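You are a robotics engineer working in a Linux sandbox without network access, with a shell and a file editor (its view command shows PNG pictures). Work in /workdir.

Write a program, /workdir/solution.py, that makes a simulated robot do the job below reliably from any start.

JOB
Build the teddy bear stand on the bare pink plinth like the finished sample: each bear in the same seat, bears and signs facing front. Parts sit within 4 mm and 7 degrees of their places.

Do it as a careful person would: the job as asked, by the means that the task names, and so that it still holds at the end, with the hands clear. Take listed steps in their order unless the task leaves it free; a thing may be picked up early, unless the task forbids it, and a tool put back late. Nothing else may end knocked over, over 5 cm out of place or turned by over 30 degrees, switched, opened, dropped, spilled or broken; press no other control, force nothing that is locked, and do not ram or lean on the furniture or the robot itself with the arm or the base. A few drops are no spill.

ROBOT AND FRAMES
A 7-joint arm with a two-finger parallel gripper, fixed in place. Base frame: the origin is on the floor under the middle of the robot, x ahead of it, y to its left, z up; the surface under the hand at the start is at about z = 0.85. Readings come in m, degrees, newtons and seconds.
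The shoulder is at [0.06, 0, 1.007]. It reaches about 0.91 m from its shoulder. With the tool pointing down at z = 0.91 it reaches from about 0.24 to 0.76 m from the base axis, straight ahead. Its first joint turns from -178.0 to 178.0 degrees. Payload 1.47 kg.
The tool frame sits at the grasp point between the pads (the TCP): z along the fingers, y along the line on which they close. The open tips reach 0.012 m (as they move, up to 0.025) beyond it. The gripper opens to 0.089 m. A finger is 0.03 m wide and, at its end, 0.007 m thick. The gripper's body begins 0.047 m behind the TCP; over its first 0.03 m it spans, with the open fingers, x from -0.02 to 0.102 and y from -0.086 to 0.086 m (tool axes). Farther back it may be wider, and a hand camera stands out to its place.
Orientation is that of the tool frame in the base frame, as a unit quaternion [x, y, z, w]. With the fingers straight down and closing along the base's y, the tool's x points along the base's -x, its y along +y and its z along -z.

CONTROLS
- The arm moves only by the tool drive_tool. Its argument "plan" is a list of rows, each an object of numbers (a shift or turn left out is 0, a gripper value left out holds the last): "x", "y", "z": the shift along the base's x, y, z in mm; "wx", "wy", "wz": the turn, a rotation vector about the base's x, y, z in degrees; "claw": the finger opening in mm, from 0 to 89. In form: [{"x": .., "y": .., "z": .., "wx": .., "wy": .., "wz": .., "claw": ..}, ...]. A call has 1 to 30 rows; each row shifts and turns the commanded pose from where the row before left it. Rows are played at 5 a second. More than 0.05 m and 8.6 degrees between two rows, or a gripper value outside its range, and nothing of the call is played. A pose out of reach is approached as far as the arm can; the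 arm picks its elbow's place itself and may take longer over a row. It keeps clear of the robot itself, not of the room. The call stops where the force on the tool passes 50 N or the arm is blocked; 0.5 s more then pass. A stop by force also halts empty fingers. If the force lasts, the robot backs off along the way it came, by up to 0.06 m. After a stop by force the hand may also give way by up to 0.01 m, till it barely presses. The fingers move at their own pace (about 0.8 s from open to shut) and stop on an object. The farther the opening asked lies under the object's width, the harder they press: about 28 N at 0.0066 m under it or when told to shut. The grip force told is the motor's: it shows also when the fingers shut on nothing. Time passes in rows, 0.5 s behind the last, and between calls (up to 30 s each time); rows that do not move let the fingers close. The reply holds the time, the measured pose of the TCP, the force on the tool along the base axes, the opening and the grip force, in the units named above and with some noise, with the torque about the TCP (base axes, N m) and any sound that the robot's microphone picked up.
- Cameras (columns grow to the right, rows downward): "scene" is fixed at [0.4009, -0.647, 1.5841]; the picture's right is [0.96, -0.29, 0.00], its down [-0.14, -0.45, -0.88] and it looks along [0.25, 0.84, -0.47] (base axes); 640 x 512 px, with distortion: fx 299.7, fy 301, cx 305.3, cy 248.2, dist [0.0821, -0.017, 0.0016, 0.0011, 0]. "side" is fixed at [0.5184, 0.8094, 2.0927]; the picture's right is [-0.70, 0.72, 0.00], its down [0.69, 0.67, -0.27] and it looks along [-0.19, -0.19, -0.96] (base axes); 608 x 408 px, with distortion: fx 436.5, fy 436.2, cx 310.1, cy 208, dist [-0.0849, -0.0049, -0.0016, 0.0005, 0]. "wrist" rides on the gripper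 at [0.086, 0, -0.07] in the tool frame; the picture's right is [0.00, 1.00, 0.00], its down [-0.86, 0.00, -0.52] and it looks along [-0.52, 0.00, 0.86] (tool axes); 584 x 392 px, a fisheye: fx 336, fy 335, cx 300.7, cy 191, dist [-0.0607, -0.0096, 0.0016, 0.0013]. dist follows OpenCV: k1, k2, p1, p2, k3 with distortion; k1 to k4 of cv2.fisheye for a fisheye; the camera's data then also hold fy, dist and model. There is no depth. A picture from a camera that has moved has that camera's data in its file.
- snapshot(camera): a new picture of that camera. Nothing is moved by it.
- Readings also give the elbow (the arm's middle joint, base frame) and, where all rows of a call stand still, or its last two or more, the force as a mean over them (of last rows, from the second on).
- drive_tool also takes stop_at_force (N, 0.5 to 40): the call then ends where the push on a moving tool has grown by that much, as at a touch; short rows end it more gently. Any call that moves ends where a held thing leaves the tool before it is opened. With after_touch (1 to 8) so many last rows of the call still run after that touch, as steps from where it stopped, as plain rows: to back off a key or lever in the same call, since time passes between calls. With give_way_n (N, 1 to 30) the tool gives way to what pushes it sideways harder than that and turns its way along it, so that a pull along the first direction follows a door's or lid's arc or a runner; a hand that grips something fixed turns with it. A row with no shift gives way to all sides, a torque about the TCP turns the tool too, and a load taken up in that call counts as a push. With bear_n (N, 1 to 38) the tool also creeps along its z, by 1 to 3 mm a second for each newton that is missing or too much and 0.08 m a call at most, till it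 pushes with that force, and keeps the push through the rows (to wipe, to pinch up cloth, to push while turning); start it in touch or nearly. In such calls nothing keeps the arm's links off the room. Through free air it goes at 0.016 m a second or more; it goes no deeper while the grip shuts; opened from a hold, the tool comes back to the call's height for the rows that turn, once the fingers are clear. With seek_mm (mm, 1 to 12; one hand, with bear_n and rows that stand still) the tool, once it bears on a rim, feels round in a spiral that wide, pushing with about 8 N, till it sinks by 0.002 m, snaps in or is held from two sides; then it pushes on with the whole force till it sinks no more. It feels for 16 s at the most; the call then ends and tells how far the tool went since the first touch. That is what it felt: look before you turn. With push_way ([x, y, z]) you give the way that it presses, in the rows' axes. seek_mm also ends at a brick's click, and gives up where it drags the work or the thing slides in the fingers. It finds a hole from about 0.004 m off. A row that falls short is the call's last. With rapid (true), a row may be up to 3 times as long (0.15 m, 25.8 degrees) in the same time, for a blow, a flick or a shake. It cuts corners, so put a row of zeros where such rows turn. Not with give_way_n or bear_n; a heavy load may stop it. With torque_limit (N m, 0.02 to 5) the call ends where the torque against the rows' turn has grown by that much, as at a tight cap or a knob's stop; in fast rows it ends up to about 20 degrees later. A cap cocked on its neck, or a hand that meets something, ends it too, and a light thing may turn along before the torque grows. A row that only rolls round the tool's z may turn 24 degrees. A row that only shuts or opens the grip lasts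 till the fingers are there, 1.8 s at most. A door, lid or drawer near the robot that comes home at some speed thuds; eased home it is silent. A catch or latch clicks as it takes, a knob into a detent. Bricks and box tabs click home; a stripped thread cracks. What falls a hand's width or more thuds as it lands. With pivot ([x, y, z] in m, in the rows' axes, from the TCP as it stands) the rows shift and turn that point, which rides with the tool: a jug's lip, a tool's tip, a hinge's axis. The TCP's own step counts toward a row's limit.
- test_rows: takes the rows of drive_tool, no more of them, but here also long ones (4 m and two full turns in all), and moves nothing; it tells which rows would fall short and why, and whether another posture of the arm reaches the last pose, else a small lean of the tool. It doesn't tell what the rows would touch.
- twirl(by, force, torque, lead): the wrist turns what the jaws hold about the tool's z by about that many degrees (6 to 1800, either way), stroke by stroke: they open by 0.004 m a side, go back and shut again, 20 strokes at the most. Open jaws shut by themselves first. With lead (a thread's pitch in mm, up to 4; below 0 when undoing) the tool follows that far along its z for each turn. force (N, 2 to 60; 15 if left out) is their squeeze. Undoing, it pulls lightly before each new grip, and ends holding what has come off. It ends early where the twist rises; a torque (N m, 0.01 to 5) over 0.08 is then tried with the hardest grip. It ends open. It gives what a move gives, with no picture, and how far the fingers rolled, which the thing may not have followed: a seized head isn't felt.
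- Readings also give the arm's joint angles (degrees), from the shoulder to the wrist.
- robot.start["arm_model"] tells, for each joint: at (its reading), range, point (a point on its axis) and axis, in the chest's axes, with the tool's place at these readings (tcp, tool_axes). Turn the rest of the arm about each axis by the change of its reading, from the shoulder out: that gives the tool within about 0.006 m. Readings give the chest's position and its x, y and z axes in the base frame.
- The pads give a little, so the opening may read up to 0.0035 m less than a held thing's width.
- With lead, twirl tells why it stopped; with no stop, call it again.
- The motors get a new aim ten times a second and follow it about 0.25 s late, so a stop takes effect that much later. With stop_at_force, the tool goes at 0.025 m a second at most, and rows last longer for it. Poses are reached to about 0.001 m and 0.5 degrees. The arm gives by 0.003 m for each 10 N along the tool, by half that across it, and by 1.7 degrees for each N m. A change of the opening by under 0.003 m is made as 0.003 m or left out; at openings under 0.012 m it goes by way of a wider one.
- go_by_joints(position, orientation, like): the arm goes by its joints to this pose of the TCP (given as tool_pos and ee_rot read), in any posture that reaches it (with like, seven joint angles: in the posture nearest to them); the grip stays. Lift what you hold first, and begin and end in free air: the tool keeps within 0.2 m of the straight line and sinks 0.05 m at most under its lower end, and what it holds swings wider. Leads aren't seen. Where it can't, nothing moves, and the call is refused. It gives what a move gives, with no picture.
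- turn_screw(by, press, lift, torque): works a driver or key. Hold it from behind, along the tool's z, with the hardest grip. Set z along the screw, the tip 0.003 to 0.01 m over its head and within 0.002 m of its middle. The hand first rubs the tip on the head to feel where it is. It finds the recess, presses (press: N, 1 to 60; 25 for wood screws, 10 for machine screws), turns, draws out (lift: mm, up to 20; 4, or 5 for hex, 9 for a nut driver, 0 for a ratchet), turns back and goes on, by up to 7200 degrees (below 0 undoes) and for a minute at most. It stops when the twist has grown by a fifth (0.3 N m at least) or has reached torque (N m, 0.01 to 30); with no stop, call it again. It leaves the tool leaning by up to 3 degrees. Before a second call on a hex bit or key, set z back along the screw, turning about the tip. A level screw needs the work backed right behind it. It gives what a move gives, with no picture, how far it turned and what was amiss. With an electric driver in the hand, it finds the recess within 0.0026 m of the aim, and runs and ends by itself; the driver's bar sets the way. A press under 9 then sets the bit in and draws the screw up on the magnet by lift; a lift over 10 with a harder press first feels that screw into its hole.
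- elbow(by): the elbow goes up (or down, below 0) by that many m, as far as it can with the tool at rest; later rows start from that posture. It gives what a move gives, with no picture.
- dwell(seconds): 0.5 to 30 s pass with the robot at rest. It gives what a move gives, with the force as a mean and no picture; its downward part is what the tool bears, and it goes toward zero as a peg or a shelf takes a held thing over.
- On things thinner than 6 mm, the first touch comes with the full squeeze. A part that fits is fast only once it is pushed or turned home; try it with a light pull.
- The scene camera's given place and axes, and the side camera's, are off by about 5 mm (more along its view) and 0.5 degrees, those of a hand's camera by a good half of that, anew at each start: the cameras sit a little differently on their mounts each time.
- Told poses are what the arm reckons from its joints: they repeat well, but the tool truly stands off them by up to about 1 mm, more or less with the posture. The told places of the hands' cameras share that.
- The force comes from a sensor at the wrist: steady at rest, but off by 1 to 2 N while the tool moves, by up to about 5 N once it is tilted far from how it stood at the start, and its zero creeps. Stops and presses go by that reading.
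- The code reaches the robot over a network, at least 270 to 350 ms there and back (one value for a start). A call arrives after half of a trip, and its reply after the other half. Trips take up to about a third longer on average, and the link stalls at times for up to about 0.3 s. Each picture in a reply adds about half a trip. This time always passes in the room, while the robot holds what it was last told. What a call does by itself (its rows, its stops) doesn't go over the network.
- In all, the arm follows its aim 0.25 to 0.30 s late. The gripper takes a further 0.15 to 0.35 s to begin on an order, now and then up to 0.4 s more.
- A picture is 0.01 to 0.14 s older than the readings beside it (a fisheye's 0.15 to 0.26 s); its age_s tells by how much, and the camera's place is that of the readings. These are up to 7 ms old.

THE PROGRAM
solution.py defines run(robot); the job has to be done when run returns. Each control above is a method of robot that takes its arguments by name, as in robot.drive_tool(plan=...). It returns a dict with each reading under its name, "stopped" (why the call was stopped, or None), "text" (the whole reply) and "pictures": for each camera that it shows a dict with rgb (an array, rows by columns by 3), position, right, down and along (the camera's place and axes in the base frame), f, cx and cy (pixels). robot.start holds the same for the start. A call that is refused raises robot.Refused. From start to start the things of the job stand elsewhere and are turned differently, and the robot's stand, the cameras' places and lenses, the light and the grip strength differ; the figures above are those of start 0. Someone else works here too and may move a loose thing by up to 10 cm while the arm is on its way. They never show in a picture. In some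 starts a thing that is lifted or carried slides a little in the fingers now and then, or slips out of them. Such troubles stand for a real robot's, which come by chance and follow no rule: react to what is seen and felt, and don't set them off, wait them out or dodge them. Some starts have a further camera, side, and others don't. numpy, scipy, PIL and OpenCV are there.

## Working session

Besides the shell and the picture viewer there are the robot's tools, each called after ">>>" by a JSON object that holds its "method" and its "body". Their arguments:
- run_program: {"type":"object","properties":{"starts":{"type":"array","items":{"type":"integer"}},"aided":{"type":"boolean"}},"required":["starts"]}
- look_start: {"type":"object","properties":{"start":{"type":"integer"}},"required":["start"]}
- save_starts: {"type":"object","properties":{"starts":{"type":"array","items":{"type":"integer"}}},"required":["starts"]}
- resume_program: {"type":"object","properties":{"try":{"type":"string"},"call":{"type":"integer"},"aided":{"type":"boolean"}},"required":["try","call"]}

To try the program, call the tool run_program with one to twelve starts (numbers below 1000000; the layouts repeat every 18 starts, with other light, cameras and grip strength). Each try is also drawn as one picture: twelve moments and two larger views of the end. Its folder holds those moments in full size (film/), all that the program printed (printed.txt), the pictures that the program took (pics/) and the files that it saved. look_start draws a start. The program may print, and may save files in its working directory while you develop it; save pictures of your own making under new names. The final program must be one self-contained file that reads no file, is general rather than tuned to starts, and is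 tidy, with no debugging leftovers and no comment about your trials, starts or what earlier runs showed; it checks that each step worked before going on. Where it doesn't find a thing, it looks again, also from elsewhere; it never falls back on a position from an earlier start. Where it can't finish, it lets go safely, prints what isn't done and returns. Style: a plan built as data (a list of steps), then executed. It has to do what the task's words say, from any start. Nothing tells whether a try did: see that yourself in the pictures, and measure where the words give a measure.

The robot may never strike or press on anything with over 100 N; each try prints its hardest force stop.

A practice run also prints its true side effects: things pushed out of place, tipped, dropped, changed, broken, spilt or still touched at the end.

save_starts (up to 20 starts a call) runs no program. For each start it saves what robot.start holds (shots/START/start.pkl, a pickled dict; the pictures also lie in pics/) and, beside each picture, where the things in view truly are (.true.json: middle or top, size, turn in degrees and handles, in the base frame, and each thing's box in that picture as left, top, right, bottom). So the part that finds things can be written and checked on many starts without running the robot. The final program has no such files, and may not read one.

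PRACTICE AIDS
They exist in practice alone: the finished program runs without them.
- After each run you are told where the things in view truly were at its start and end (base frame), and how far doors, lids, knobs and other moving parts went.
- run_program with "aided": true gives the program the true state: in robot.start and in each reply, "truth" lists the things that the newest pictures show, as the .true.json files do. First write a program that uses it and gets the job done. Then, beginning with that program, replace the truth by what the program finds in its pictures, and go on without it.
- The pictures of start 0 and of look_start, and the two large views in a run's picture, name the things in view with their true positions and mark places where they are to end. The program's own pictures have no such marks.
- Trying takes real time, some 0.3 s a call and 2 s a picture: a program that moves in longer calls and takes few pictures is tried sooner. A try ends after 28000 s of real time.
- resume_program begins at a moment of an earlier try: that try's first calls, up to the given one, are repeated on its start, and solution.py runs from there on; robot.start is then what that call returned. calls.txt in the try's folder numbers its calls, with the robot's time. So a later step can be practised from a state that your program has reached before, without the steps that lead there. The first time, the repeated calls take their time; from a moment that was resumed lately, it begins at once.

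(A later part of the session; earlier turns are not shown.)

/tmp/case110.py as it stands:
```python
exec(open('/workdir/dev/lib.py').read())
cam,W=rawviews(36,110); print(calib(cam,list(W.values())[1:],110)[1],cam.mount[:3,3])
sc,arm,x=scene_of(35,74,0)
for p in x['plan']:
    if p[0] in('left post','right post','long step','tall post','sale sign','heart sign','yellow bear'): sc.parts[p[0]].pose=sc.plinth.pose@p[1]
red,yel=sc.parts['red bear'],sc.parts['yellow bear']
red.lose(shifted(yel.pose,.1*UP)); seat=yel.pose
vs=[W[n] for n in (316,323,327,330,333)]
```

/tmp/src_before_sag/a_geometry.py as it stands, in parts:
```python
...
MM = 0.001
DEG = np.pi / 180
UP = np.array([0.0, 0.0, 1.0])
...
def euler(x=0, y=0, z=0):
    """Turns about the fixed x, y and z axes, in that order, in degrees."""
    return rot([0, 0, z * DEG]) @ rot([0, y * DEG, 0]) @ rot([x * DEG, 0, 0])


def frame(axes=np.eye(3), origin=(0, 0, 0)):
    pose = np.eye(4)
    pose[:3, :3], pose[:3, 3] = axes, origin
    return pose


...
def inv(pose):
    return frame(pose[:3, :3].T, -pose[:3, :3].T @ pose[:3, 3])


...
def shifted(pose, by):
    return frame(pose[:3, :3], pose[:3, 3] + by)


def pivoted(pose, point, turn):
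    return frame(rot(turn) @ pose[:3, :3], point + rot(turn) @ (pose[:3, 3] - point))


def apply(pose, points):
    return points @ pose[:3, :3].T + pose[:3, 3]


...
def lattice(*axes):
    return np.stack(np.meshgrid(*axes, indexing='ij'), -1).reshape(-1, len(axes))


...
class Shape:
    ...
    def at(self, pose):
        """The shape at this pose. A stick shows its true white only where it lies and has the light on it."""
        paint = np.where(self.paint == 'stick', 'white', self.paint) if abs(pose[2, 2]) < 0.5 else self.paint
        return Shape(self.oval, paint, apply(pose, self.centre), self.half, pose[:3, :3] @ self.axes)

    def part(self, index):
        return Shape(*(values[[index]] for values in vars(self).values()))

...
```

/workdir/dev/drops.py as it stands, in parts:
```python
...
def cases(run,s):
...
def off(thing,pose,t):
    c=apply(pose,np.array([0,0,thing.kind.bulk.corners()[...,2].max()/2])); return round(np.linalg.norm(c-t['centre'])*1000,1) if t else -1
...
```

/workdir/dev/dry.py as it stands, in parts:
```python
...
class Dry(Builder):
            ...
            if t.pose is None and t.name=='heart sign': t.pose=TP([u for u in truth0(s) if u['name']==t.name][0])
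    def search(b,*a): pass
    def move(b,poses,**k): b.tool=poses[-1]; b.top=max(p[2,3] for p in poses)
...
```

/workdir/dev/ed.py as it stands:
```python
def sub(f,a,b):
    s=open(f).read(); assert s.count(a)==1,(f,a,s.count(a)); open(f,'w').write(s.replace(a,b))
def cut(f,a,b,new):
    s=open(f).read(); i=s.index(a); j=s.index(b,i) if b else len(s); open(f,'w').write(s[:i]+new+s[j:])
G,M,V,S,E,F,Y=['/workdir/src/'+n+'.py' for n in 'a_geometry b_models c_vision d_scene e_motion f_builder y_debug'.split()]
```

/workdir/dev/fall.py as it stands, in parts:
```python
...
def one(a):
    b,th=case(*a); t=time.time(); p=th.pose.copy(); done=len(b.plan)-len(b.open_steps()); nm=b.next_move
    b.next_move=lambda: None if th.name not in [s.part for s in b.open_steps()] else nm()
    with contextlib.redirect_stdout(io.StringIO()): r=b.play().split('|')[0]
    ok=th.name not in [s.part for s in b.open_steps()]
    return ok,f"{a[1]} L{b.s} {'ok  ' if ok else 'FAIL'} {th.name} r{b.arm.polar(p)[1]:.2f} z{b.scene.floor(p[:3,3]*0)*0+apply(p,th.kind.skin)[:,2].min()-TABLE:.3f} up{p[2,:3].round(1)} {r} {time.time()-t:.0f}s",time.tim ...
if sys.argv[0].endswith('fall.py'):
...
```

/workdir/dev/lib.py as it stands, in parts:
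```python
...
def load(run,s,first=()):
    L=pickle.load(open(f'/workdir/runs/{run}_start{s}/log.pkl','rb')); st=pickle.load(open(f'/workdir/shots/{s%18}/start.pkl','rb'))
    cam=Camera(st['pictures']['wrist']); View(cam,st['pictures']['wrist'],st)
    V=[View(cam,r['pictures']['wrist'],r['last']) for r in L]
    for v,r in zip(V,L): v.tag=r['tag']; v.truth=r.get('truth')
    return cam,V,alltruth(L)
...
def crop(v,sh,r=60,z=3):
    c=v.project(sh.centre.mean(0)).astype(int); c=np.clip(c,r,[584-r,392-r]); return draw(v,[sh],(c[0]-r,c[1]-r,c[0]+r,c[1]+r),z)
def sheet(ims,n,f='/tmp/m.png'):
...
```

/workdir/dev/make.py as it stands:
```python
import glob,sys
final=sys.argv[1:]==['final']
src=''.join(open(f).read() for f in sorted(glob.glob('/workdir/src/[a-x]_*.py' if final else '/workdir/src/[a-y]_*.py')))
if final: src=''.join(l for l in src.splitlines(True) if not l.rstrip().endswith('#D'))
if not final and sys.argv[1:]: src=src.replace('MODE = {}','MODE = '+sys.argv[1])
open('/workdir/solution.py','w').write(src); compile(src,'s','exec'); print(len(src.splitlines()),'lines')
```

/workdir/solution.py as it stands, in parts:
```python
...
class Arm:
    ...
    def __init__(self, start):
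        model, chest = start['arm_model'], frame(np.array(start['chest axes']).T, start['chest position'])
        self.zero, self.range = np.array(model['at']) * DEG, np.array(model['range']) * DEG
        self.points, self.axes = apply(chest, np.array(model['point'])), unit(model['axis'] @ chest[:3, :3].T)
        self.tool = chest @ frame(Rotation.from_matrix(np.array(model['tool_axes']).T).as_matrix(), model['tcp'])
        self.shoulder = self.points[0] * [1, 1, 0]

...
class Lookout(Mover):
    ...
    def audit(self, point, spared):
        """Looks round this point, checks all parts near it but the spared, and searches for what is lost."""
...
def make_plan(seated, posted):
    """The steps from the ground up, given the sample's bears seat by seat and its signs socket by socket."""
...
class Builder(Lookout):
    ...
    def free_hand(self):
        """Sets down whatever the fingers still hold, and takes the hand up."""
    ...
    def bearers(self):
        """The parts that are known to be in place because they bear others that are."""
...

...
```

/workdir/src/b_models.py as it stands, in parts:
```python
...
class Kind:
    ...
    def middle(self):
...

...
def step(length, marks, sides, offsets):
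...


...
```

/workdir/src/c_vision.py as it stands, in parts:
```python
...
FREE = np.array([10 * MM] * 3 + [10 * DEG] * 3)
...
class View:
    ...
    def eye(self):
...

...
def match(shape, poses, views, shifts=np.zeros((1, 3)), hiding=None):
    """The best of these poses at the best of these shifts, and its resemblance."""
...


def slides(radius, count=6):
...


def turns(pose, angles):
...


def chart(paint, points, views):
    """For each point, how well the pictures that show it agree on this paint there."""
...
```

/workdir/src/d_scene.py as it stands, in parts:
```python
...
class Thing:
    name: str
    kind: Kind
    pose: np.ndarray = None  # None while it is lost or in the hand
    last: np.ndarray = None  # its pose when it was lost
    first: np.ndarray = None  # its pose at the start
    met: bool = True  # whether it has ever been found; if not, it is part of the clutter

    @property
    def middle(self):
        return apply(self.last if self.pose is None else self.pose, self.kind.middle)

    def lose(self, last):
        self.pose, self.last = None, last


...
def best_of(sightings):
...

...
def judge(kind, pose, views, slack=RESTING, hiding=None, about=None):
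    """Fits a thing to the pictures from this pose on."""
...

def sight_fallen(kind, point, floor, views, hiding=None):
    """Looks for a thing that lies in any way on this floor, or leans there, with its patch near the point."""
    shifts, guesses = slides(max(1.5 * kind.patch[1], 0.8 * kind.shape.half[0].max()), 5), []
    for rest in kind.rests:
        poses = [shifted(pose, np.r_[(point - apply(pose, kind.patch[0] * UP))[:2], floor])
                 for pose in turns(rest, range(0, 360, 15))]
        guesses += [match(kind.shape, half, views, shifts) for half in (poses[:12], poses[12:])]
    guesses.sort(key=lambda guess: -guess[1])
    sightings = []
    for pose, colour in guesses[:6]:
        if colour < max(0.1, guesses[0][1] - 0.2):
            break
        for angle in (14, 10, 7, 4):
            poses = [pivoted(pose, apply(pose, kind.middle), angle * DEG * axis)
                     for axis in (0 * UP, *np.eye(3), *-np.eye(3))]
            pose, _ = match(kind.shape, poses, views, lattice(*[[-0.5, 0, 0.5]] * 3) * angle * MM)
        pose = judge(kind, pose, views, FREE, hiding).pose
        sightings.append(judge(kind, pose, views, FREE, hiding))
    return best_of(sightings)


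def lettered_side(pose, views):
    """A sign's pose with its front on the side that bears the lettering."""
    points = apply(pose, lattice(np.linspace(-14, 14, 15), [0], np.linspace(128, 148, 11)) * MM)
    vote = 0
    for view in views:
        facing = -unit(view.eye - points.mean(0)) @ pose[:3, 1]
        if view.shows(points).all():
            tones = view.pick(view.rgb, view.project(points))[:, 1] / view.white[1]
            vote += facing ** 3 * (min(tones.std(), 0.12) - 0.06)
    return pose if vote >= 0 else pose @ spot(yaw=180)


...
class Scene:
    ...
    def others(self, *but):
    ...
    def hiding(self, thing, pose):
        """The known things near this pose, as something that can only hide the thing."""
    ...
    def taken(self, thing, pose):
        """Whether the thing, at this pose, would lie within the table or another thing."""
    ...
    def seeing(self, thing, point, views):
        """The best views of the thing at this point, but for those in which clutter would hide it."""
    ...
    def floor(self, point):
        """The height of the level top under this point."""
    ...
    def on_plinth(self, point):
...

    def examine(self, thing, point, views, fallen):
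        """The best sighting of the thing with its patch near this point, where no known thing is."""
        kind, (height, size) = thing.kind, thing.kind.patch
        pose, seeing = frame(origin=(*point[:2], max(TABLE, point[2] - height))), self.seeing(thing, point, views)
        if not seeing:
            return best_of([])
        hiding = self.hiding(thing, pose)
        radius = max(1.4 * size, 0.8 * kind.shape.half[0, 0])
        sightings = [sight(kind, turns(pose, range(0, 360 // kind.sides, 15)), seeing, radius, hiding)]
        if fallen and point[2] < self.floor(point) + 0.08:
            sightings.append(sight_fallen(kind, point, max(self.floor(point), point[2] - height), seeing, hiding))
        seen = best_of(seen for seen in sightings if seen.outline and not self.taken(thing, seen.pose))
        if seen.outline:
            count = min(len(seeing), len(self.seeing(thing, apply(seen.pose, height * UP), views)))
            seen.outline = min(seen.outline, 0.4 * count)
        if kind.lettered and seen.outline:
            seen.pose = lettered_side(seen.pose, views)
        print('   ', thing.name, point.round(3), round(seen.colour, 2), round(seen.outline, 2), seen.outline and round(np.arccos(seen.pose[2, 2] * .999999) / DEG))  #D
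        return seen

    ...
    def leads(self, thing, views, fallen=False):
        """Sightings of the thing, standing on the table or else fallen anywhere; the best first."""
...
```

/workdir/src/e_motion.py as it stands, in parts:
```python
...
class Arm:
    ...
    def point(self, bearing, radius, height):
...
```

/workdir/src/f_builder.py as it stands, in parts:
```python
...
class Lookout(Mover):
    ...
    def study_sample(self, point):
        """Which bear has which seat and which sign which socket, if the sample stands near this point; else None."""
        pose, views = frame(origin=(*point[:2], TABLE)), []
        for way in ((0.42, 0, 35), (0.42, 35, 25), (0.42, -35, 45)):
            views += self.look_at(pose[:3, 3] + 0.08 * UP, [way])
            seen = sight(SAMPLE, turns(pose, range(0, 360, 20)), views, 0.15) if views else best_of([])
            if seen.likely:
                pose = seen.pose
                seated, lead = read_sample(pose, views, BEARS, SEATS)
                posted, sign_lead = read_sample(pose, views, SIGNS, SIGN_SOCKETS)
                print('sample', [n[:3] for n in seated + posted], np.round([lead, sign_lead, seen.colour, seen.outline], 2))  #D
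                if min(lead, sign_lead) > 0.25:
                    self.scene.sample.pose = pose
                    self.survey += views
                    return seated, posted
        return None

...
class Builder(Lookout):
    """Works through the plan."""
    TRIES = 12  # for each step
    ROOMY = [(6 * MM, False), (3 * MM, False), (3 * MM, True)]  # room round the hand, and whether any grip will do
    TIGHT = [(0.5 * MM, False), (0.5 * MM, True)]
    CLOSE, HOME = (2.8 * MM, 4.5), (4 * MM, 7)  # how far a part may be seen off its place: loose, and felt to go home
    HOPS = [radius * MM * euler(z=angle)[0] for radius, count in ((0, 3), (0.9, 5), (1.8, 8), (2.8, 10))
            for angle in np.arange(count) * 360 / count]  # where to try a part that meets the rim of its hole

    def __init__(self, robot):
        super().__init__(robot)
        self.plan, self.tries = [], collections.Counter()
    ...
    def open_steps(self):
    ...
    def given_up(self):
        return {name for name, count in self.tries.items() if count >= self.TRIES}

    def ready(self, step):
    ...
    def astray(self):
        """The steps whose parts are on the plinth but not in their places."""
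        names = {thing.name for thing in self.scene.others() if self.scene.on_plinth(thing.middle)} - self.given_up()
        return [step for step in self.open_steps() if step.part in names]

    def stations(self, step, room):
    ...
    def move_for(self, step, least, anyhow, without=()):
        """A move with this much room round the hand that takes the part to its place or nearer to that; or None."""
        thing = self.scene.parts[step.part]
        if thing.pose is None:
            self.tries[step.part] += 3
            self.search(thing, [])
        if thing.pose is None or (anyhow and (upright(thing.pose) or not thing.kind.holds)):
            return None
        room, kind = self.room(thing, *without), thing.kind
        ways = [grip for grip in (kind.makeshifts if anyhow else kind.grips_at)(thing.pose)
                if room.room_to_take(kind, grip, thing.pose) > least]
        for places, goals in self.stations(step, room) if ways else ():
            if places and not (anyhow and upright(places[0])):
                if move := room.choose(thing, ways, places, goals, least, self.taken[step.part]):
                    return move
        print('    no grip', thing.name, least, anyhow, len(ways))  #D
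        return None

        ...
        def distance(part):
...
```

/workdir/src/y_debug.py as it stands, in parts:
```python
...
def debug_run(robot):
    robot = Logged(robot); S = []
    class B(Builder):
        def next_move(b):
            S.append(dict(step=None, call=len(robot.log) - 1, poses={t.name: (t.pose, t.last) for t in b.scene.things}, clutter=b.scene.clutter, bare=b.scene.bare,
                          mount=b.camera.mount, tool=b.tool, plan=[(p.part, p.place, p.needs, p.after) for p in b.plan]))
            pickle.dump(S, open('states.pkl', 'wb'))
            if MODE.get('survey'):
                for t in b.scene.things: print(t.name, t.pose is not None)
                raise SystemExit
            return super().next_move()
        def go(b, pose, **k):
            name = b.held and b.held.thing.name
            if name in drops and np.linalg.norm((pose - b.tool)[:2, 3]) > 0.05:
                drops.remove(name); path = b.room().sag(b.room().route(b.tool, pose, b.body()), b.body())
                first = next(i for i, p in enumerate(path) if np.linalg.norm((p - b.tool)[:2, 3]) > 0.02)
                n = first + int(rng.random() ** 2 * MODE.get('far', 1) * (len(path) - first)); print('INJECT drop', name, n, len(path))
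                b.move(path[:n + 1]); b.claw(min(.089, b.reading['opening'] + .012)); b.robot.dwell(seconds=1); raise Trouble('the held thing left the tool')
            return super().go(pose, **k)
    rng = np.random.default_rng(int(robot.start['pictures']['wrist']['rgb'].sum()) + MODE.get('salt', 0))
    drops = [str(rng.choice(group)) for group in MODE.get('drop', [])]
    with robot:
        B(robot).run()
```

View /tmp/m.png

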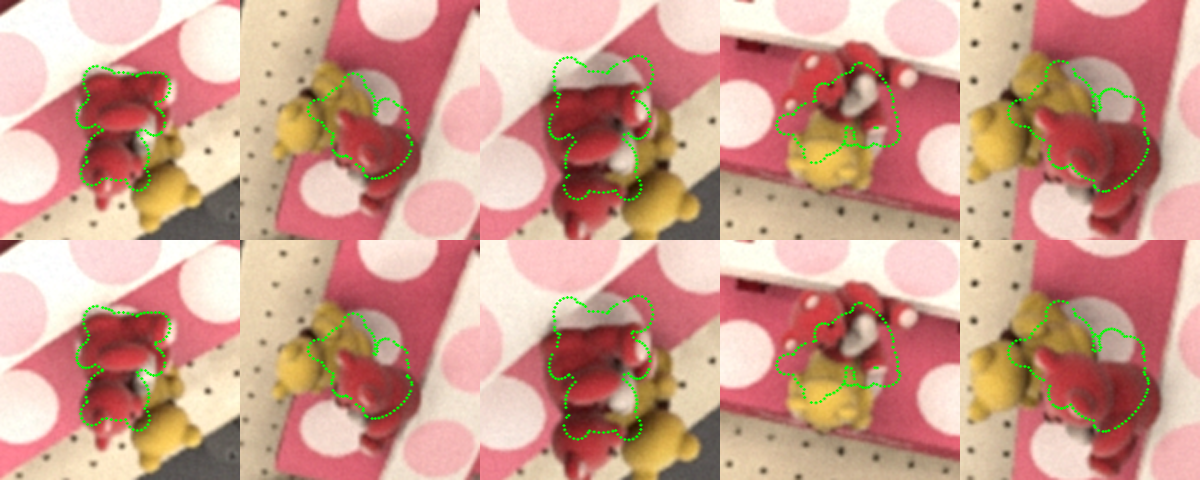

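```bash
cd /workdir && export OMP_NUM_THREADS=1 OPENBLAS_NUM_THREADS=1 && python - <<'E'
exec(open('dev/ed.py').read())
cut(S,'def sight_fallen(','def lettered_side','''def worked_out(kind, guesses, views, hiding):
    """The best sighting that turning and shifting gives from the best of these (pose, resemblance)."""
    sightings, guesses = [], sorted(guesses, key=lambda guess: -guess[1])
    for pose, colour in guesses[:6]:
        if colour < max(0.1, guesses[0][1] - 0.2):
            break
        for angle in (14, 10, 7, 4):
            poses = [pivoted(pose, apply(pose, kind.middle), angle * DEG * axis)
                     for axis in (0 * UP, *np.eye(3), *-np.eye(3))]
            pose, _ = match(kind.shape, poses, views, lattice(*[[-0.5, 0, 0.5]] * 3) * angle * MM)
        pose = judge(kind, pose, views, FREE, hiding).pose
        sightings.append(judge(kind, pose, views, FREE, hiding))
    return best_of(sightings)


def sight_fallen(kind, point, floor, views, hiding=None):
    """Looks for a thing that lies in any way on this floor, or leans there, with its patch near the point."""
    shifts, guesses = slides(max(1.5 * kind.patch[1], 0.8 * kind.shape.half[0].max()), 5), []
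    for rest in kind.rests:
        poses = [shifted(pose, np.r_[(point - apply(pose, kind.patch[0] * UP))[:2], floor])
                 for pose in turns(rest, range(0, 360, 15))]
        guesses += [match(kind.shape, half, views, shifts) for half in (poses[:12], poses[12:])]
    return worked_out(kind, guesses, views, hiding)


def sight_perched(kind, point, views, hiding=None):
    """Looks for a thing in any attitude, with its patch near the point."""
    shifts = lattice(*[np.linspace(-1, 1, 5)] * 3) * kind.patch[1]
    lies = [euler(x=tilt) @ euler(z=spin) for tilt in range(15, 180, 30) for spin in range(0, 360 // kind.sides, 30)]
    guesses = []
    for lie in lies:
        poses = [shifted(pose, point - apply(pose, kind.patch[0] * UP))
                 for pose in turns(frame(lie), range(0, 360, 30 if abs(lie[2, 2]) < 0.9 else 90))]
        guesses.append(match(kind.shape, poses, views, shifts, hiding))
    return worked_out(kind, guesses, views, hiding)


''')
sub(S,'''    def examine(self, thing, point, views, fallen):''','''    def perch(self, thing, point, views):
        """The spot over or beside this point where the pictures agree best on the thing's paint."""
        line, heights = np.arange(-8, 9) * 5 * MM, self.floor(point) + np.arange(1, 22) * 5 * MM
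        points = lattice(point[0] + line, point[1] + line, heights)
        votes = chart(thing.kind.shape.paint[0], points, views)
        for other in self.others(thing):
            votes *= other.kind.bulk.at(other.pose).distance(points) > 0
        return points[ndimage.gaussian_filter(votes.reshape(len(line), len(line), -1), 2, mode='constant').argmax()]

    def examine(self, thing, point, views, fallen):''')
E
cat > /tmp/t.py <<'E'
exec(open('/tmp/case110.py').read())
yel.lose(yel.pose); ims=[]
for th in (red,yel):
  for vv in (vs,vs[2:]):
    t=time.time(); p=sc.perch(th,th.middle,vv); see=sc.seeing(th,p,vv); l=sight_perched(th.kind,p,see,sc.hiding(th,frame(origin=p))); print(th.name,p,time.time()-t)
    print(apply(l.pose,th.kind.middle),l.colour,l.outline,np.degrees(np.arccos(l.pose[2,2])),sc.taken(th,l.pose)); ims+=[crop(v,th.kind.shape.at(l.pose),60,2) for v in vs]
  th.pose=l.pose
sheet(ims,5)
E
python /tmp/t.py
```

```text
0.9192387 [ 0.002 -0.    -0.002]
red bear [0.435 0.168 0.936] 9.137287616729736
[0.426 0.168 0.946] 0.48339901185922857 0.49089217 51.02638725585764 False
red bear [0.435 0.173 0.936] 9.596301794052124
[0.426 0.168 0.946] 0.4295179973947079 0.50940585 50.7833101834242 False
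yellow bear [0.39  0.168 0.906] 9.442751407623291
[0.391 0.173 0.911] 0.6134494667332328 0.6400027 43.563405811980225 False
yellow bear [0.39  0.173 0.906] 9.53428339958191
[0.391 0.173 0.911] 0.6106404520211043 0.63515556 43.508608505495936 False
```

View /tmp/m.png

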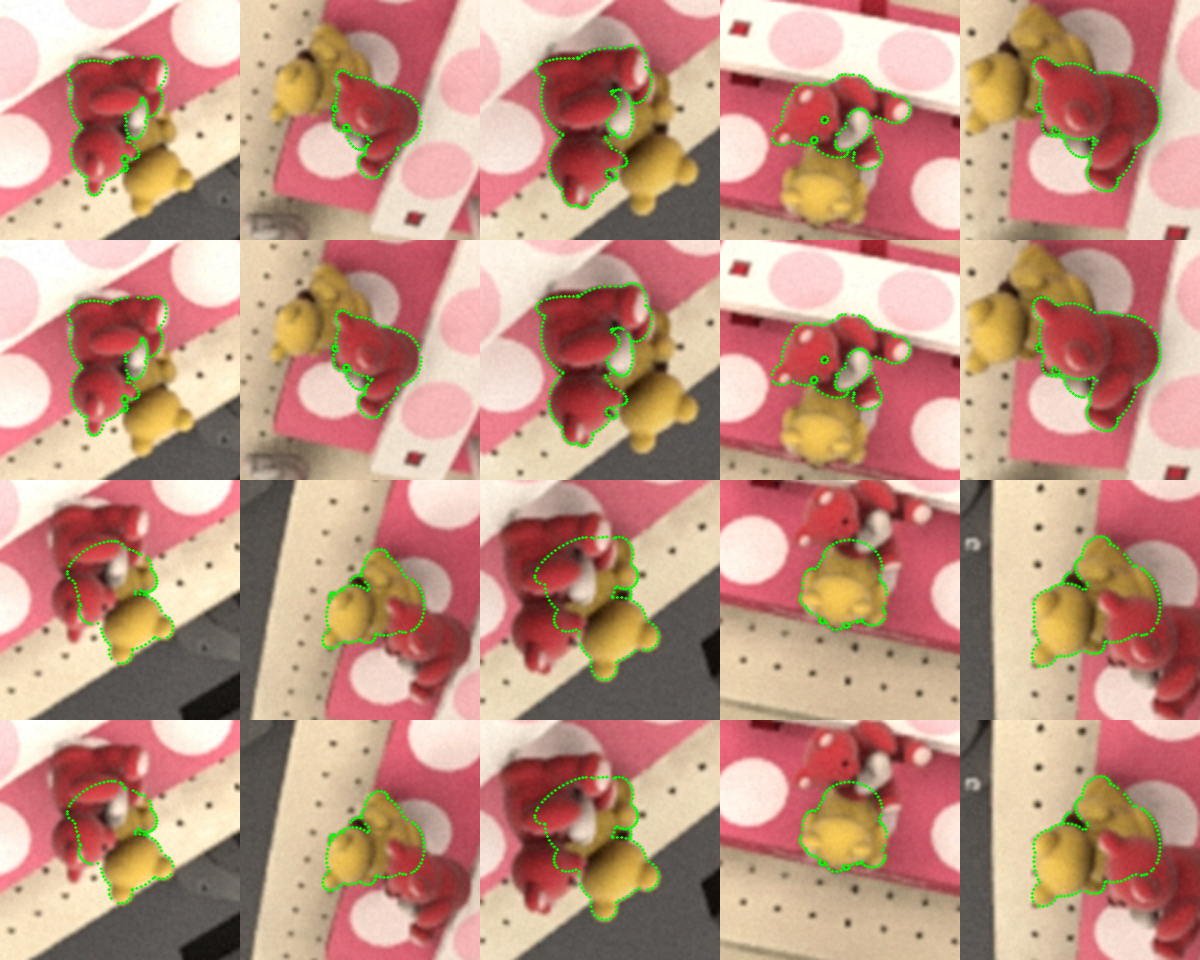

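```bash
cd /workdir && export OMP_NUM_THREADS=1 OPENBLAS_NUM_THREADS=1 && python - <<'E'
exec(open('dev/ed.py').read())
sub(S,'''        guesses.append(match(kind.shape, poses, views, shifts, hiding))''','''        guesses.append(match(kind.shape, poses, views, shifts))''')
E
cat > /tmp/t2.py <<'E'
import sys; part=int(sys.argv[1]); sys.argv=['x']
exec(open('/workdir/dev/drops.py').read())
R=[(28,4),(28,6),(28,9),(28,13),(28,14),(30,19),(30,20),(30,29),(30,33),(30,34),(30,35),(31,7),(31,12),(32,1),(32,15),(32,2),(32,3),(32,5),(32,8),(32,9),(33,38),(33,42),(34,51),(34,61),(35,51),(35,75)]
for run,s in R[part::2]:
  try:
    for c in cases(run,s):
        sc,th,vs=c['scene'],c['thing'],c['views']; ex=sc.examine; log=[]
        def examine(thing,point,views,fallen):
            seen=ex(thing,point,views,fallen); log.append((point,seen)); return seen
        sc.examine=examine; t=time.time()
        with contextlib.redirect_stdout(io.StringIO()): ls=sc.leads(th,vs,fallen=True)
        b=best_of(ls); out=f"{c['tag']} {c['name']} best {b.colour:.2f} {b.outline:.2f} e{off(th,b.pose,c['true']) if ls else -1} n{len(log)} {time.time()-t:.0f}s |"; done=[]
        for p,seen in sorted(log,key=lambda x:-x[1].colour):
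            if seen.colour<.1 or len(done)>2: break
            q=sc.perch(th,p,vs)
            if any(np.linalg.norm(q-d)<.02 for d in done): continue
            done.append(q); see=sc.seeing(th,q,vs); t=time.time()
            if not see: continue
            l=sight_perched(th.kind,q,see,sc.hiding(th,frame(origin=q)))
            out+=f" [c{seen.colour:.2f}: {l.colour:.2f} {l.outline:.2f} e{off(th,l.pose,c['true']) if l.outline else -1}{' GOOD' if l.good else ''}{' taken' if l.outline and sc.taken(th,l.pose) else ''}]"
        print(out,f'{time.time()-t:.0f}s',flush=True)
  except Exception as e: print(run,s,repr(e))
E
python /tmp/t.py; (python /tmp/t2.py 0 > /tmp/a.txt 2>&1 &  python /tmp/t2.py 1 > /tmp/b.txt 2>&1; wait); cat /tmp/a.txt /tmp/b.txt
```

```text
0.9192387 [ 0.002 -0.    -0.002]
red bear [0.435 0.168 0.936] 6.172011613845825
[0.426 0.168 0.946] 0.48527061812006145 0.49269757 51.00359401968249 False
red bear [0.435 0.173 0.936] 6.363887786865234
[0.426 0.168 0.946] 0.42951799739470803 0.50940585 50.783310183424035 False
yellow bear [0.39  0.168 0.906] 6.220316171646118
[0.391 0.173 0.911] 0.6134494667332328 0.6400027 43.5634058119802 False
yellow bear [0.39  0.173 0.906] 5.274781942367554
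[0.391 0.173 0.911] 0.6106404520211043 0.63515556 43.508608505496 False
28/4/79 pink bear best 0.52 0.51 e2.2 n22 10s | [c0.52: 0.52 0.52 e2.0 GOOD] 6s
28/4/123 pink bear best 0.48 0.52 e1.4 n24 12s | [c0.48: 0.48 0.51 e1.3 GOOD] 6s
28/4/183 pink bear best 0.59 0.49 e2.4 n23 11s | [c0.59: 0.52 0.41 e10.8 GOOD taken] 6s
28/4/242 heart sign best 0.35 0.53 e0.2 n25 14s | [c0.35: 0.27 0.16 e81.6] [c0.11: 0.20 0.25 e388.7] 0s
28/4/289 tall post best 0.52 0.77 e1.5 n1 1s | [c0.52: 0.52 0.78 e1.5 GOOD] 2s
28/9/66 pink bear best 0.54 0.54 e1.8 n3 7s | [c0.54: 0.36 0.28 e9.2 taken] 6s
28/9/135 tall post best 0.52 0.82 e0.7 n1 1s | [c0.52: 0.52 0.81 e0.8 GOOD] 2s
28/9/170 square step best 0.40 0.80 e2.1 n1 1s | [c0.40: 0.32 0.00 e-1] 1s
28/14/29 right post best 0.34 0.63 e1.5 n1 1s | [c0.34: 0.34 0.65 e1.5 GOOD] 2s
28/14/63 red bear best 0.43 0.50 e3.3 n15 12s | [c0.43: 0.43 0.48 e3.4 GOOD] 6s
28/14/175 square step best 0.60 0.99 e0.9 n1 1s | [c0.60: 0.28 0.36 e29.0 taken] 1s
30/20/47 yellow bear best 0.38 0.37 e2.8 n19 26s | [c0.38: 0.39 0.38 e2.8] [c0.38: 0.30 0.38 e10.4 taken] 5s
30/20/134 square step best 0.57 0.90 e1.2 n1 1s | [c0.57: 0.54 0.00 e-1] 1s
30/33/29 left post best 0.47 0.76 e0.7 n3 2s | [c0.47: 0.47 0.77 e0.7 GOOD] 2s
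30/33/45 heart sign best 0.21 0.54 e1.6 n25 11s | [c0.27: 0.21 0.38 e269.3 taken] [c0.25: 0.46 0.30 e339.3] [c0.21: 0.15 0.23 e59.8] 4s
30/33/113 left post best 0.53 0.90 e2.4 n3 2s | [c0.53: 0.53 0.92 e2.4 GOOD] 2s
30/33/138 left post best 0.52 0.91 e1.8 n1 1s | [c0.52: 0.52 0.91 e1.7 GOOD] 2s
30/35/78 white bear best 0.69 0.49 e1.8 n6 16s | [c0.69: 0.69 0.50 e1.7 GOOD] [c0.26: 0.47 0.34 e162.0 taken] [c0.22: 0.48 0.19 e160.5 taken] 6s
30/35/99 tall post best 0.45 0.82 e1.6 n1 1s | [c0.45: 0.45 0.81 e1.6 GOOD] 2s
31/12/74 purple bear best 0.58 0.64 e2.9 n1 4s | [c0.58: 0.59 0.64 e3.0 GOOD] 6s
32/15/33 sale sign best 0.29 0.64 e2.4 n6 3s | [c0.29: 0.15 0.13 e89.5 taken] [c0.15: 0.10 0.19 e49.6] 3s
32/15/103 pink bear best 0.37 0.39 e139.7 n24 16s | [c0.37: 0.26 0.46 e139.1 taken] [c0.22: 0.23 0.21 e579.6 taken] 4s
32/3/45 heart sign best 0.35 0.67 e1.4 n1 1s | [c0.35: 0.23 0.20 e56.0] 4s
32/3/85 purple bear best 0.00 0.00 e-1 n13 18s | [c0.20: 0.12 0.10 e897.2] 6s
32/8/33 long step best 0.68 0.96 e1.4 n1 1s | [c0.68: 0.54 0.00 e-1] 2s
32/8/77 white bear best 0.26 0.50 e1.2 n22 31s | [c0.31: 0.46 0.33 e12.2] [c0.29: 0.34 0.35 e339.5 taken] [c0.23: 0.51 0.27 e129.4 taken] 6s
33/38/81 red bear best 0.34 0.42 e2.0 n20 20s | [c0.34: 0.34 0.42 e1.8] [c0.32: 0.33 0.38 e345.2] [c0.27: 0.30 0.25 e364.0] 2s
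34/51/99 purple bear best 0.54 0.52 e1.6 n6 9s | [c0.54: 0.55 0.52 e1.6 GOOD] 6s
34/51/163 brown bear best 0.37 0.40 e1236.1 n26 14s | [c0.37: 0.40 0.62 e1242.3 GOOD] [c0.21: 0.34 0.92 e1245.7 GOOD taken] 2s
35/51/64 long step best 0.67 0.97 e319.8 n1 1s | [c0.67: 0.38 0.14 e331.5 taken] 3s
35/51/141 brown bear best 0.53 0.54 e3.3 n3 10s | [c0.53: 0.53 0.55 e3.4 GOOD] 6s
28/6/32 right post best 0.40 0.40 e1.4 n32 11s | [c0.40: 0.39 0.86 e2.5 GOOD] [c0.11: 0.02 0.00 e-1] 1s
28/6/53 heart sign best 0.45 0.65 e2.3 n9 7s | [c0.45: 0.46 0.73 e3.2 GOOD] [c0.40: 0.17 0.22 e75.5] [c0.39: 0.16 0.24 e56.7 taken] 5s
28/6/131 pink bear best 0.51 0.41 e1.8 n19 12s | [c0.51: 0.31 0.35 e23.8 taken] [c0.24: 0.24 0.33 e296.4] 4s
28/6/197 brown bear best 0.56 0.69 e1.4 n1 4s | [c0.56: 0.56 0.70 e1.4 GOOD] 6s
28/13/34 right post best 0.34 0.40 e10.3 n27 6s | [c0.34: 0.26 0.94 e4.5 GOOD] 1s
28/13/113 sale sign best 0.15 0.49 e0.4 n8 5s | [c0.15: 0.25 0.22 e66.6] [c0.11: 0.22 0.23 e66.0] 4s
28/13/264 brown bear best 0.51 0.43 e3.4 n12 14s | [c0.51: 0.51 0.40 e4.6] [c0.20: 0.16 0.31 e80.7] 4s
30/19/71 white bear best 0.40 0.58 e1.5 n21 28s | [c0.40: 0.40 0.39 e31.0 taken] [c0.39: 0.37 0.30 e549.1 taken] [c0.37: 0.44 0.33 e554.3] 2s
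30/19/86 tall post best 0.50 0.85 e1.3 n1 1s | [c0.50: 0.50 0.86 e1.3 GOOD] 2s
30/29/19 left post best 0.47 0.89 e0.6 n1 1s | [c0.47: 0.48 0.88 e1.4 GOOD] 2s
30/29/72 pink bear best 0.42 0.42 e3.6 n22 15s | [c0.42: 0.33 0.38 e24.9 taken] [c0.34: 0.26 0.29 e306.4 taken] 4s
30/34/91 pink bear best 0.59 0.46 e3.2 n21 10s | [c0.59: 0.58 0.44 e3.3 GOOD] 4s
30/34/107 heart sign best 0.37 0.72 e1.3 n1 1s | [c0.37: 0.24 0.17 e64.6] 4s
31/7/59 red bear best 0.39 0.63 e2.1 n1 4s | [c0.39: 0.39 0.63 e2.1 GOOD] 6s
31/7/72 purple bear best 0.49 0.50 e1.9 n6 13s | [c0.49: 0.44 0.35 e4.4 taken] [c0.12: 0.00 0.00 e-1] 3s
32/1/101 sale sign best 0.32 0.72 e0.5 n2 1s | [c0.32: 0.16 0.14 e91.6] 4s
32/1/122 brown bear best 0.51 0.56 e2.6 n3 7s | [c0.51: 0.51 0.56 e2.6 GOOD] 6s
32/2/82 long step best 0.76 0.94 e1.1 n1 1s | [c0.76: 0.13 0.11 e63.4] 2s
32/5/92 long step best 0.73 0.71 e0.6 n1 1s | [c0.73: 0.73 0.71 e0.6 GOOD] 3s
32/5/167 brown bear best 0.63 0.56 e0.8 n3 7s | [c0.63: 0.63 0.57 e0.9 GOOD] 5s
32/9/25 left post best 0.54 0.57 e3.3 n1 1s | [c0.54: 0.45 0.75 e10.9 GOOD taken] 2s
32/9/62 red bear best 0.40 0.46 e73.1 n15 14s | [c0.40: 0.40 0.47 e73.2 GOOD] 6s
33/42/80 red bear best 0.34 0.38 e1.8 n15 15s | [c0.35: 0.35 0.38 e1.6] [c0.13: 0.24 0.16 e443.1] 2s
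33/42/179 square step best 0.56 0.99 e530.9 n1 1s | [c0.56: 0.56 0.99 e531.0 GOOD] 1s
34/61/44 right post best 0.34 0.81 e0.9 n1 2s | [c0.34: 0.34 0.82 e10.7 GOOD taken] 2s
35/75/90 pink bear best 0.53 0.45 e3.5 n20 15s | [c0.53: 0.32 0.32 e22.3 taken] [c0.29: 0.22 0.21 e229.7] 4s
35/75/122 pink bear best 0.60 0.59 e2.2 n1 4s | [c0.60: 0.60 0.59 e2.2 GOOD] 6s
```

```bash
cd /workdir && export OMP_NUM_THREADS=1 OPENBLAS_NUM_THREADS=1 && cat > /tmp/t3.py <<'E'
import sys; sys.argv=['x']
exec(open('/workdir/dev/drops.py').read())
c=list(cases(34,51))[-1]; sc,th,vs=c['scene'],c['thing'],c['views']; ex=sc.examine; log=[]
def examine(thing,point,views,fallen):
    seen=ex(thing,point,views,fallen); log.append((point,seen)); return seen
sc.examine=examine
with contextlib.redirect_stdout(io.StringIO()): ls=sc.leads(th,vs,fallen=True)
ims=[crop(v,th.kind.shape.at(ls[0].pose),60,2) for v in vs]
for p,seen in sorted(log,key=lambda x:-x[1].colour)[:4]:
    q=sc.perch(th,p,vs); see=sc.seeing(th,q,vs); l=sight_perched(th.kind,q,see,sc.hiding(th,frame(origin=q))); print(p,q,len(see),l.colour,l.outline)
    if l.outline: ims+=[crop(v,th.kind.shape.at(l.pose),60,2) for v in vs]
sheet(ims,6)
E
python /tmp/t3.py
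```

```text
[0.162 0.494 0.908] [0.152 0.509 0.896] 1 0.4035576069950263 0.62010825
[0.142 0.522 0.882] [0.137 0.527 0.88 ] 1 0.33568202769470673 0.91787034
[0.146 0.514 0.89 ] [0.141 0.519 0.885] 1 0.2626543966053039 0.6666667
numpy/_core/fromnumeric.py:3860: RuntimeWarning: Mean of empty slice.
  return _methods._mean(a, axis=axis, dtype=dtype,
numpy/_core/_methods.py:136: RuntimeWarning: invalid value encountered in divide
  ret = um.true_divide(
Traceback (most recent call last):
  File "/tmp/t3.py", line 10, in <module>
    q=sc.perch(th,p,vs); see=sc.seeing(th,q,vs); l=sight_perched(th.kind,q,see,sc.hiding(th,frame(origin=q))); print(p,q,len(see),l.colour,l.outline)
                                                   ~~~~~~~~~~~~~^^^^^^^^^^^^^^^^^^^^^^^^^^^^^^^^^^^^^^^^^^^^^
  File "<string>", line 849, in sight_perched
  File "<string>", line 699, in match
ValueError: not enough values to unpack (expected 2, got 1)
```

View /tmp/m.png

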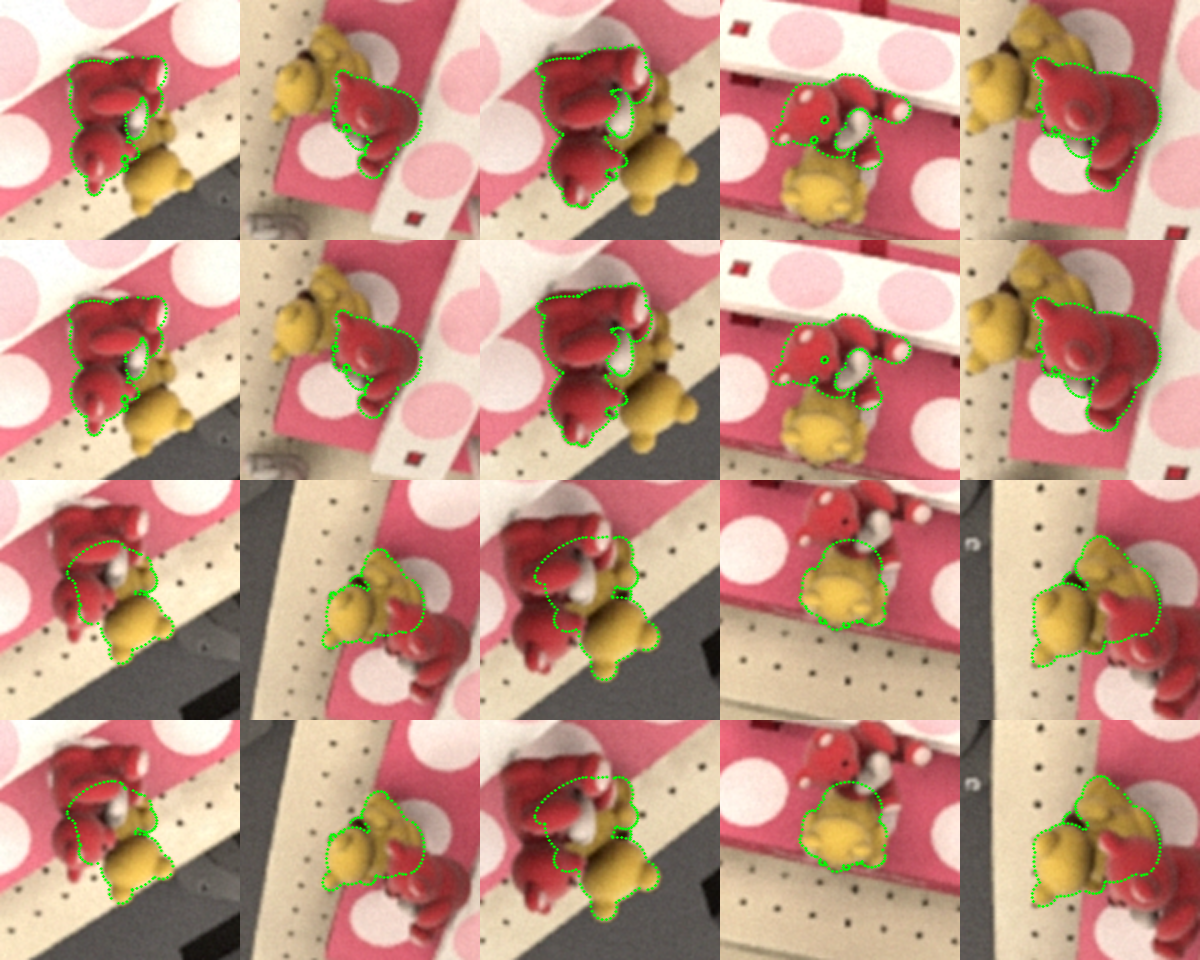

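```bash
cd /workdir && export OMP_NUM_THREADS=1 OPENBLAS_NUM_THREADS=1 && python - <<'E'
exec(open('dev/ed.py').read())
sub(S,'''        seen = best_of(seen for seen in sightings if seen.outline and not self.taken(thing, seen.pose))
        if seen.outline:
''','''        seen = best_of(seen for seen in sightings if seen.outline and not self.taken(thing, seen.pose))
        if fallen and not seen.good and len(seeing) > 1 and max(hint.colour for hint in sightings) > 0.15:
            perched = sight_perched(kind, self.perch(thing, point, views), seeing, hiding)
            seen = perched if perched.good and not self.taken(thing, perched.pose) else seen
            print('    perched', round(perched.colour, 2), round(perched.outline, 2), seen is perched)  #D
        if seen.outline:
''')
sub(S,'''    met: bool = True  # whether it has ever been found; if not, it is part of the clutter
''','''    met: bool = True  # whether it has ever been found; if not, it is part of the clutter
    searches: int = 0  # how many in a row have been in vain
''')
sub(F,'''        if seen.likely:
            thing.pose, thing.met = seen.pose, True
''','''        thing.searches += 1
        if seen.likely:
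            thing.pose, thing.met, thing.searches = seen.pose, True, 0
''')
sub(F,'''            self.tries[step.part] += 3
''','')
sub(F,'''    TRIES = 12  # for each step
''','''    TRIES, SEARCHES = 12, 4  # for each part
''')
sub(F,'''        return {name for name, count in self.tries.items() if count >= self.TRIES}
''','''        return {name for name, part in self.scene.parts.items()
                if self.tries[name] >= self.TRIES or part.searches >= self.SEARCHES}
''')
sub(F,'''        """The steps whose parts are on the plinth but not in their places."""
        names = {thing.name for thing in self.scene.others() if self.scene.on_plinth(thing.middle)} - self.given_up()
        return [step for step in self.open_steps() if step.part in names]
''','''        """The steps whose parts are on the plinth but not in their places, from the top down."""
        heights = {thing.name: thing.middle[2] for thing in self.scene.others() if self.scene.on_plinth(thing.middle)}
        steps = [step for step in self.open_steps() if step.part in heights.keys() - self.given_up()]
        return sorted(steps, key=lambda step: -heights[step.part])
''')
E
sed -i 's/    def search(b,\*a): pass/    def search(b,t,*a): t.searches+=1/' dev/dry.py; grep -n "def search" dev/*.py; grep -n "tries" src/f_builder.py
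cat > /tmp/t.py <<'E'
exec(open('/tmp/case110.py').read())
yel.lose(yel.pose); ims=[]
for th in (yel,red,yel):
    t=time.time(); ls=sc.leads(th,vs[:2],fallen=True); print(th.name,time.time()-t)
    l=best_of(ls); print(l.colour,l.outline,l.likely and apply(l.pose,th.kind.middle))
    if l.likely: th.pose=l.pose
pickle.dump((red.pose,yel.pose),open('/tmp/poses110.pkl','wb'))
print(sc.on_plinth(yel.middle), apply(inv(sc.plinth.pose),yel.middle))
E
python /tmp/t.py | grep -v "^    [ry]"
```

```text
dev/dry.py:10:    def search(b,t,*a): t.searches+=1
dev/final_036.py:1528:    def search(self, thing, views):
dev/v1.py:58:def search(v,uv,n,R):
405:        self.plan, self.tries = [], collections.Counter()
576:                if self.tries[name] >= self.TRIES or part.searches >= self.SEARCHES}
654:                    self.tries[step.part] += 1
655:                    self.tries[part.name] -= 1
677:            self.tries[move.thing.name] += 1
0.9192387 [ 0.002 -0.    -0.002]
    perched 0.39 0.52 True
yellow bear 17.116708040237427
0.3854238742838396 0.5240967 [0.391 0.173 0.91 ]
    perched 0.4 0.44 False
    perched 0.4 0.44 False
    perched 0.4 0.46 False
    perched 0.4 0.43 False
red bear 34.162357807159424
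0.4083456945455818 0.34280434 False
    perched 0.38 0.54 True
yellow bear 15.701316356658936
0.38458880761792696 0.5395609 [0.39  0.173 0.91 ]
True [-0.004 -0.091  0.059]
```

```bash
cd /workdir && export OMP_NUM_THREADS=1 OPENBLAS_NUM_THREADS=1 && sed -n 305,318p runs/036_start110/calls.txt && python - <<'E'
exec(open('dev/ed.py').read())
sub(S,'''            seen = perched if perched.good and not self.taken(thing, perched.pose) else seen
''','''            if perched.likely and perched.merit > max(0.6, seen.merit + 0.05) and not self.taken(thing, perched.pose):
                seen = perched
''')
sub(Y,'''    with robot:
        B(robot).run()''','''    with robot:
        if 'state' not in MODE: return B(robot).run()
        import base64, zlib
        x = pickle.loads(zlib.decompress(base64.b64decode(MODE['state'])))
        robot.start = {**x['start'], **robot.start, 'pictures': robot.snapshot(camera='wrist')['pictures']}
        b = B(robot); b.camera.mount, b.camera.tints, b.camera.seats, b.camera.level = x['camera']
        for t in b.scene.things: t.pose, t.last = x['poses'][t.name]; t.first = x['first'].get(t.name)
        b.scene.clutter, b.scene.bare = x['clutter'], x['bare']
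        def stock():
            b.plan = make_plan(*x['layout']); b.free_hand(); b.audit(b.scene.parts[x['lost']].middle, b.bearers()); return x['layout']
        b.take_stock = stock; b.run()''')
E
cat > dev/mkresume.py <<'E'
def mkresume(sc,cam,x,s,lost):
    import base64,zlib,subprocess
    st=pickle.load(open(f'/workdir/shots/{s%18}/start.pkl','rb')); names=[p[0] for p in x['plan']]
    d=dict(start={k:st[k] for k in('arm_model','chest axes','chest position')},camera=(cam.mount,cam.tints,cam.seats[:30],cam.level),poses={t.name:(t.pose,t.last) for t in sc.things},first={n:p[0] for n,p in x['poses'].items()},
        clutter=sc.clutter,bare=sc.bare,layout=([n for n in names if 'bear' in n],[n for n in names if 'sign' in n]),lost=lost)
    subprocess.run(['python','/workdir/dev/make.py','{}'])
    src=open('/workdir/solution.py').read().replace('MODE = {}','MODE = '+repr({'state':base64.b64encode(zlib.compress(pickle.dumps(d))).decode()}))
    open('/workdir/solution.py','w').write(src); print(len(src))
E
cat > /tmp/t.py <<'E'
exec(open('/tmp/case110.py').read()); exec(open('/workdir/dev/mkresume.py').read())
mkresume(sc,cam,x,110,'red bear')
E
python /tmp/t.py
```

```text
305 575.6 s drive_tool
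306 578.3 s go_by_joints
307 579.4 s drive_tool
308 579.7 s snapshot
309 609.8 s go_by_joints
310 610.9 s drive_tool
311 611.2 s snapshot
312 613.6 s go_by_joints
313 614.7 s drive_tool
314 615.1 s snapshot
315 619.2 s go_by_joints
316 620.4 s drive_tool
317 620.8 s snapshot
318 627.3 s go_by_joints
2069 lines
0.9192387 [ 0.002 -0.    -0.002]
159718
```

```bash
cd /workdir && head -3 runs/036_start110/calls.txt; grep -n snapshot runs/036_start110/calls.txt | sed -n 88,98p; ls runs/036_start110/pics | grep wrist.png | sort -n | sed -n 89,99p | tr '\n' ' '; sed -n 288,306p runs/036_start110/calls.txt | tr '\n' ';'
```

```text
1 1.0 s drive_tool
2 5.1 s go_by_joints
3 6.2 s drive_tool
256:256 461.5 s snapshot
260:260 468.6 s snapshot
262:262 471.9 s snapshot
265:265 477.2 s snapshot
268:268 481.3 s snapshot
277:277 499.1 s snapshot
282:282 507.0 s snapshot
285:285 528.0 s snapshot
288:288 535.9 s snapshot
291:291 542.0 s snapshot
294:294 550.4 s snapshot
293_wrist.png 298_wrist.png 300_wrist.png 303_wrist.png 306_wrist.png 316_wrist.png 323_wrist.png 327_wrist.png 330_wrist.png 333_wrist.png 336_wrist.png 288 535.9 s snapshot;289 540.6 s go_by_joints;290 541.7 s drive_tool;291 542.0 s snapshot;292 548.9 s go_by_joints;293 550.0 s drive_tool;294 550.4 s snapshot;295 555.8 s go_by_joints;296 556.9 s drive_tool;297 557.3 s snapshot;298 562.1 s go_by_joints;299 563.2 s drive_tool;300 563.6 s snapshot;301 570.4 s go_by_joints;302 571.5 s drive_tool;303 571.8 s snapshot;304 574.6 s go_by_joints;305 575.6 s drive_tool;306 578.3 s go_by_joints;
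```

>>> {"method": "resume_program", "body": {"try": "036_start110", "call": 270, "aided": true}}

```text
start 110: the program crashed; ended at 489 s after 0 calls; force stops 0; side effects: none; picture: runs/037_start110/film.png
truly, at the start (base frame, m): bear stand plinth middle [0.482, 0.166, 0.863], turned -92.0 degrees; short post middle [0.654, 0.171, 0.887], turned 0.0 degrees; short post middle [0.474, 0.559, 0.887], turned -108.0 degrees; tall post middle [0.475, 0.425, 0.92], turned -93.0 degrees; long step middle [0.398, 0.441, 0.856], turned -92.0 degrees; square step middle [0.428, -0.365, 0.856], turned -55.0 degrees; heart sign middle [0.532, 0.374, 0.936], turned -93.0 degrees; sale sign middle [0.537, 0.47, 0.943], turned -93.0 degrees; pocket bear middle [0.373, -0.271, 0.887], turned -85.0 degrees; pocket bear middle [0.566, -0.161, 0.887], turned -83.0 degrees; pocket bear middle [0.398, -0.028, 0.887], turned -63.0 degrees; pocket bear middle [0.527, -0.247, 0.887], turned -78.0 degrees; pocket bear middle [0.484, -0.15, 0.887], turned -88.0 degrees; pocket bear middle [0.552, -0.067, 0.887], turned 80.0 degrees; little teddy bear middle [0.692, -0.157, 0.907]; little teddy bear middle [0.681, 0.019, 0.907]
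truly, at the end (base frame, m): bear stand plinth middle [0.482, 0.166, 0.863], turned -92.0 degrees; short post middle [0.489, 0.252, 0.895], turned -2.0 degrees; short post middle [0.484, 0.082, 0.895], turned -92.0 degrees; tall post middle [0.548, 0.165, 0.922], turned -92.0 degrees; long step middle [0.488, 0.166, 0.927], turned -92.0 degrees; square step middle [0.428, -0.365, 0.856], turned -55.0 degrees; heart sign middle [0.557, 0.265, 0.938], turned -92.0 degrees; sale sign middle [0.551, 0.064, 0.945], turned -92.0 degrees; pocket bear middle [0.373, -0.271, 0.887], turned -85.0 degrees; pocket bear middle [0.566, -0.161, 0.887], turned -83.0 degrees; pocket bear middle [0.398, -0.028, 0.887], turned -63.0 degrees; pocket bear middle [0.421, 0.173, 0.953], turned -29.0 degrees; pocket bear middle [0.384, 0.171, 0.92], turned -91.0 degrees; pocket bear middle [0.552, -0.067, 0.887], turned 80.0 degrees; post holder middle [0.502, 0.424, 0.862], turned -93.0 degrees; little teddy bear middle [0.681, 0.019, 0.907]
Traceback (most recent call last):
  File "solution.py", line 1999, in run
    return debug_run(robot)  #D
  File "solution.py", line 2057, in debug_run
    rng = np.random.default_rng(int(robot.start['pictures']['wrist']['rgb'].sum()) + MODE.get('salt', 0))
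                                    ~~~~~~~~~~~~~~~~~~~~~~~^^^^^^^^^
KeyError: 'wrist'
```

```bash
cd /workdir && export OMP_NUM_THREADS=1 OPENBLAS_NUM_THREADS=1 && sed -i "s/rng = np.random.default_rng(int(robot.start\['pictures'\]\['wrist'\]\['rgb'\].sum()) + MODE.get('salt', 0))/rng = 'state' in MODE or np.random.default_rng(int(robot.start['pictures']['wrist']['rgb'].sum()) + MODE.get('salt', 0))/" src/y_debug.py && python /tmp/t.py
```

```text
2069 lines
0.9192387 [ 0.002 -0.    -0.002]
159737
```

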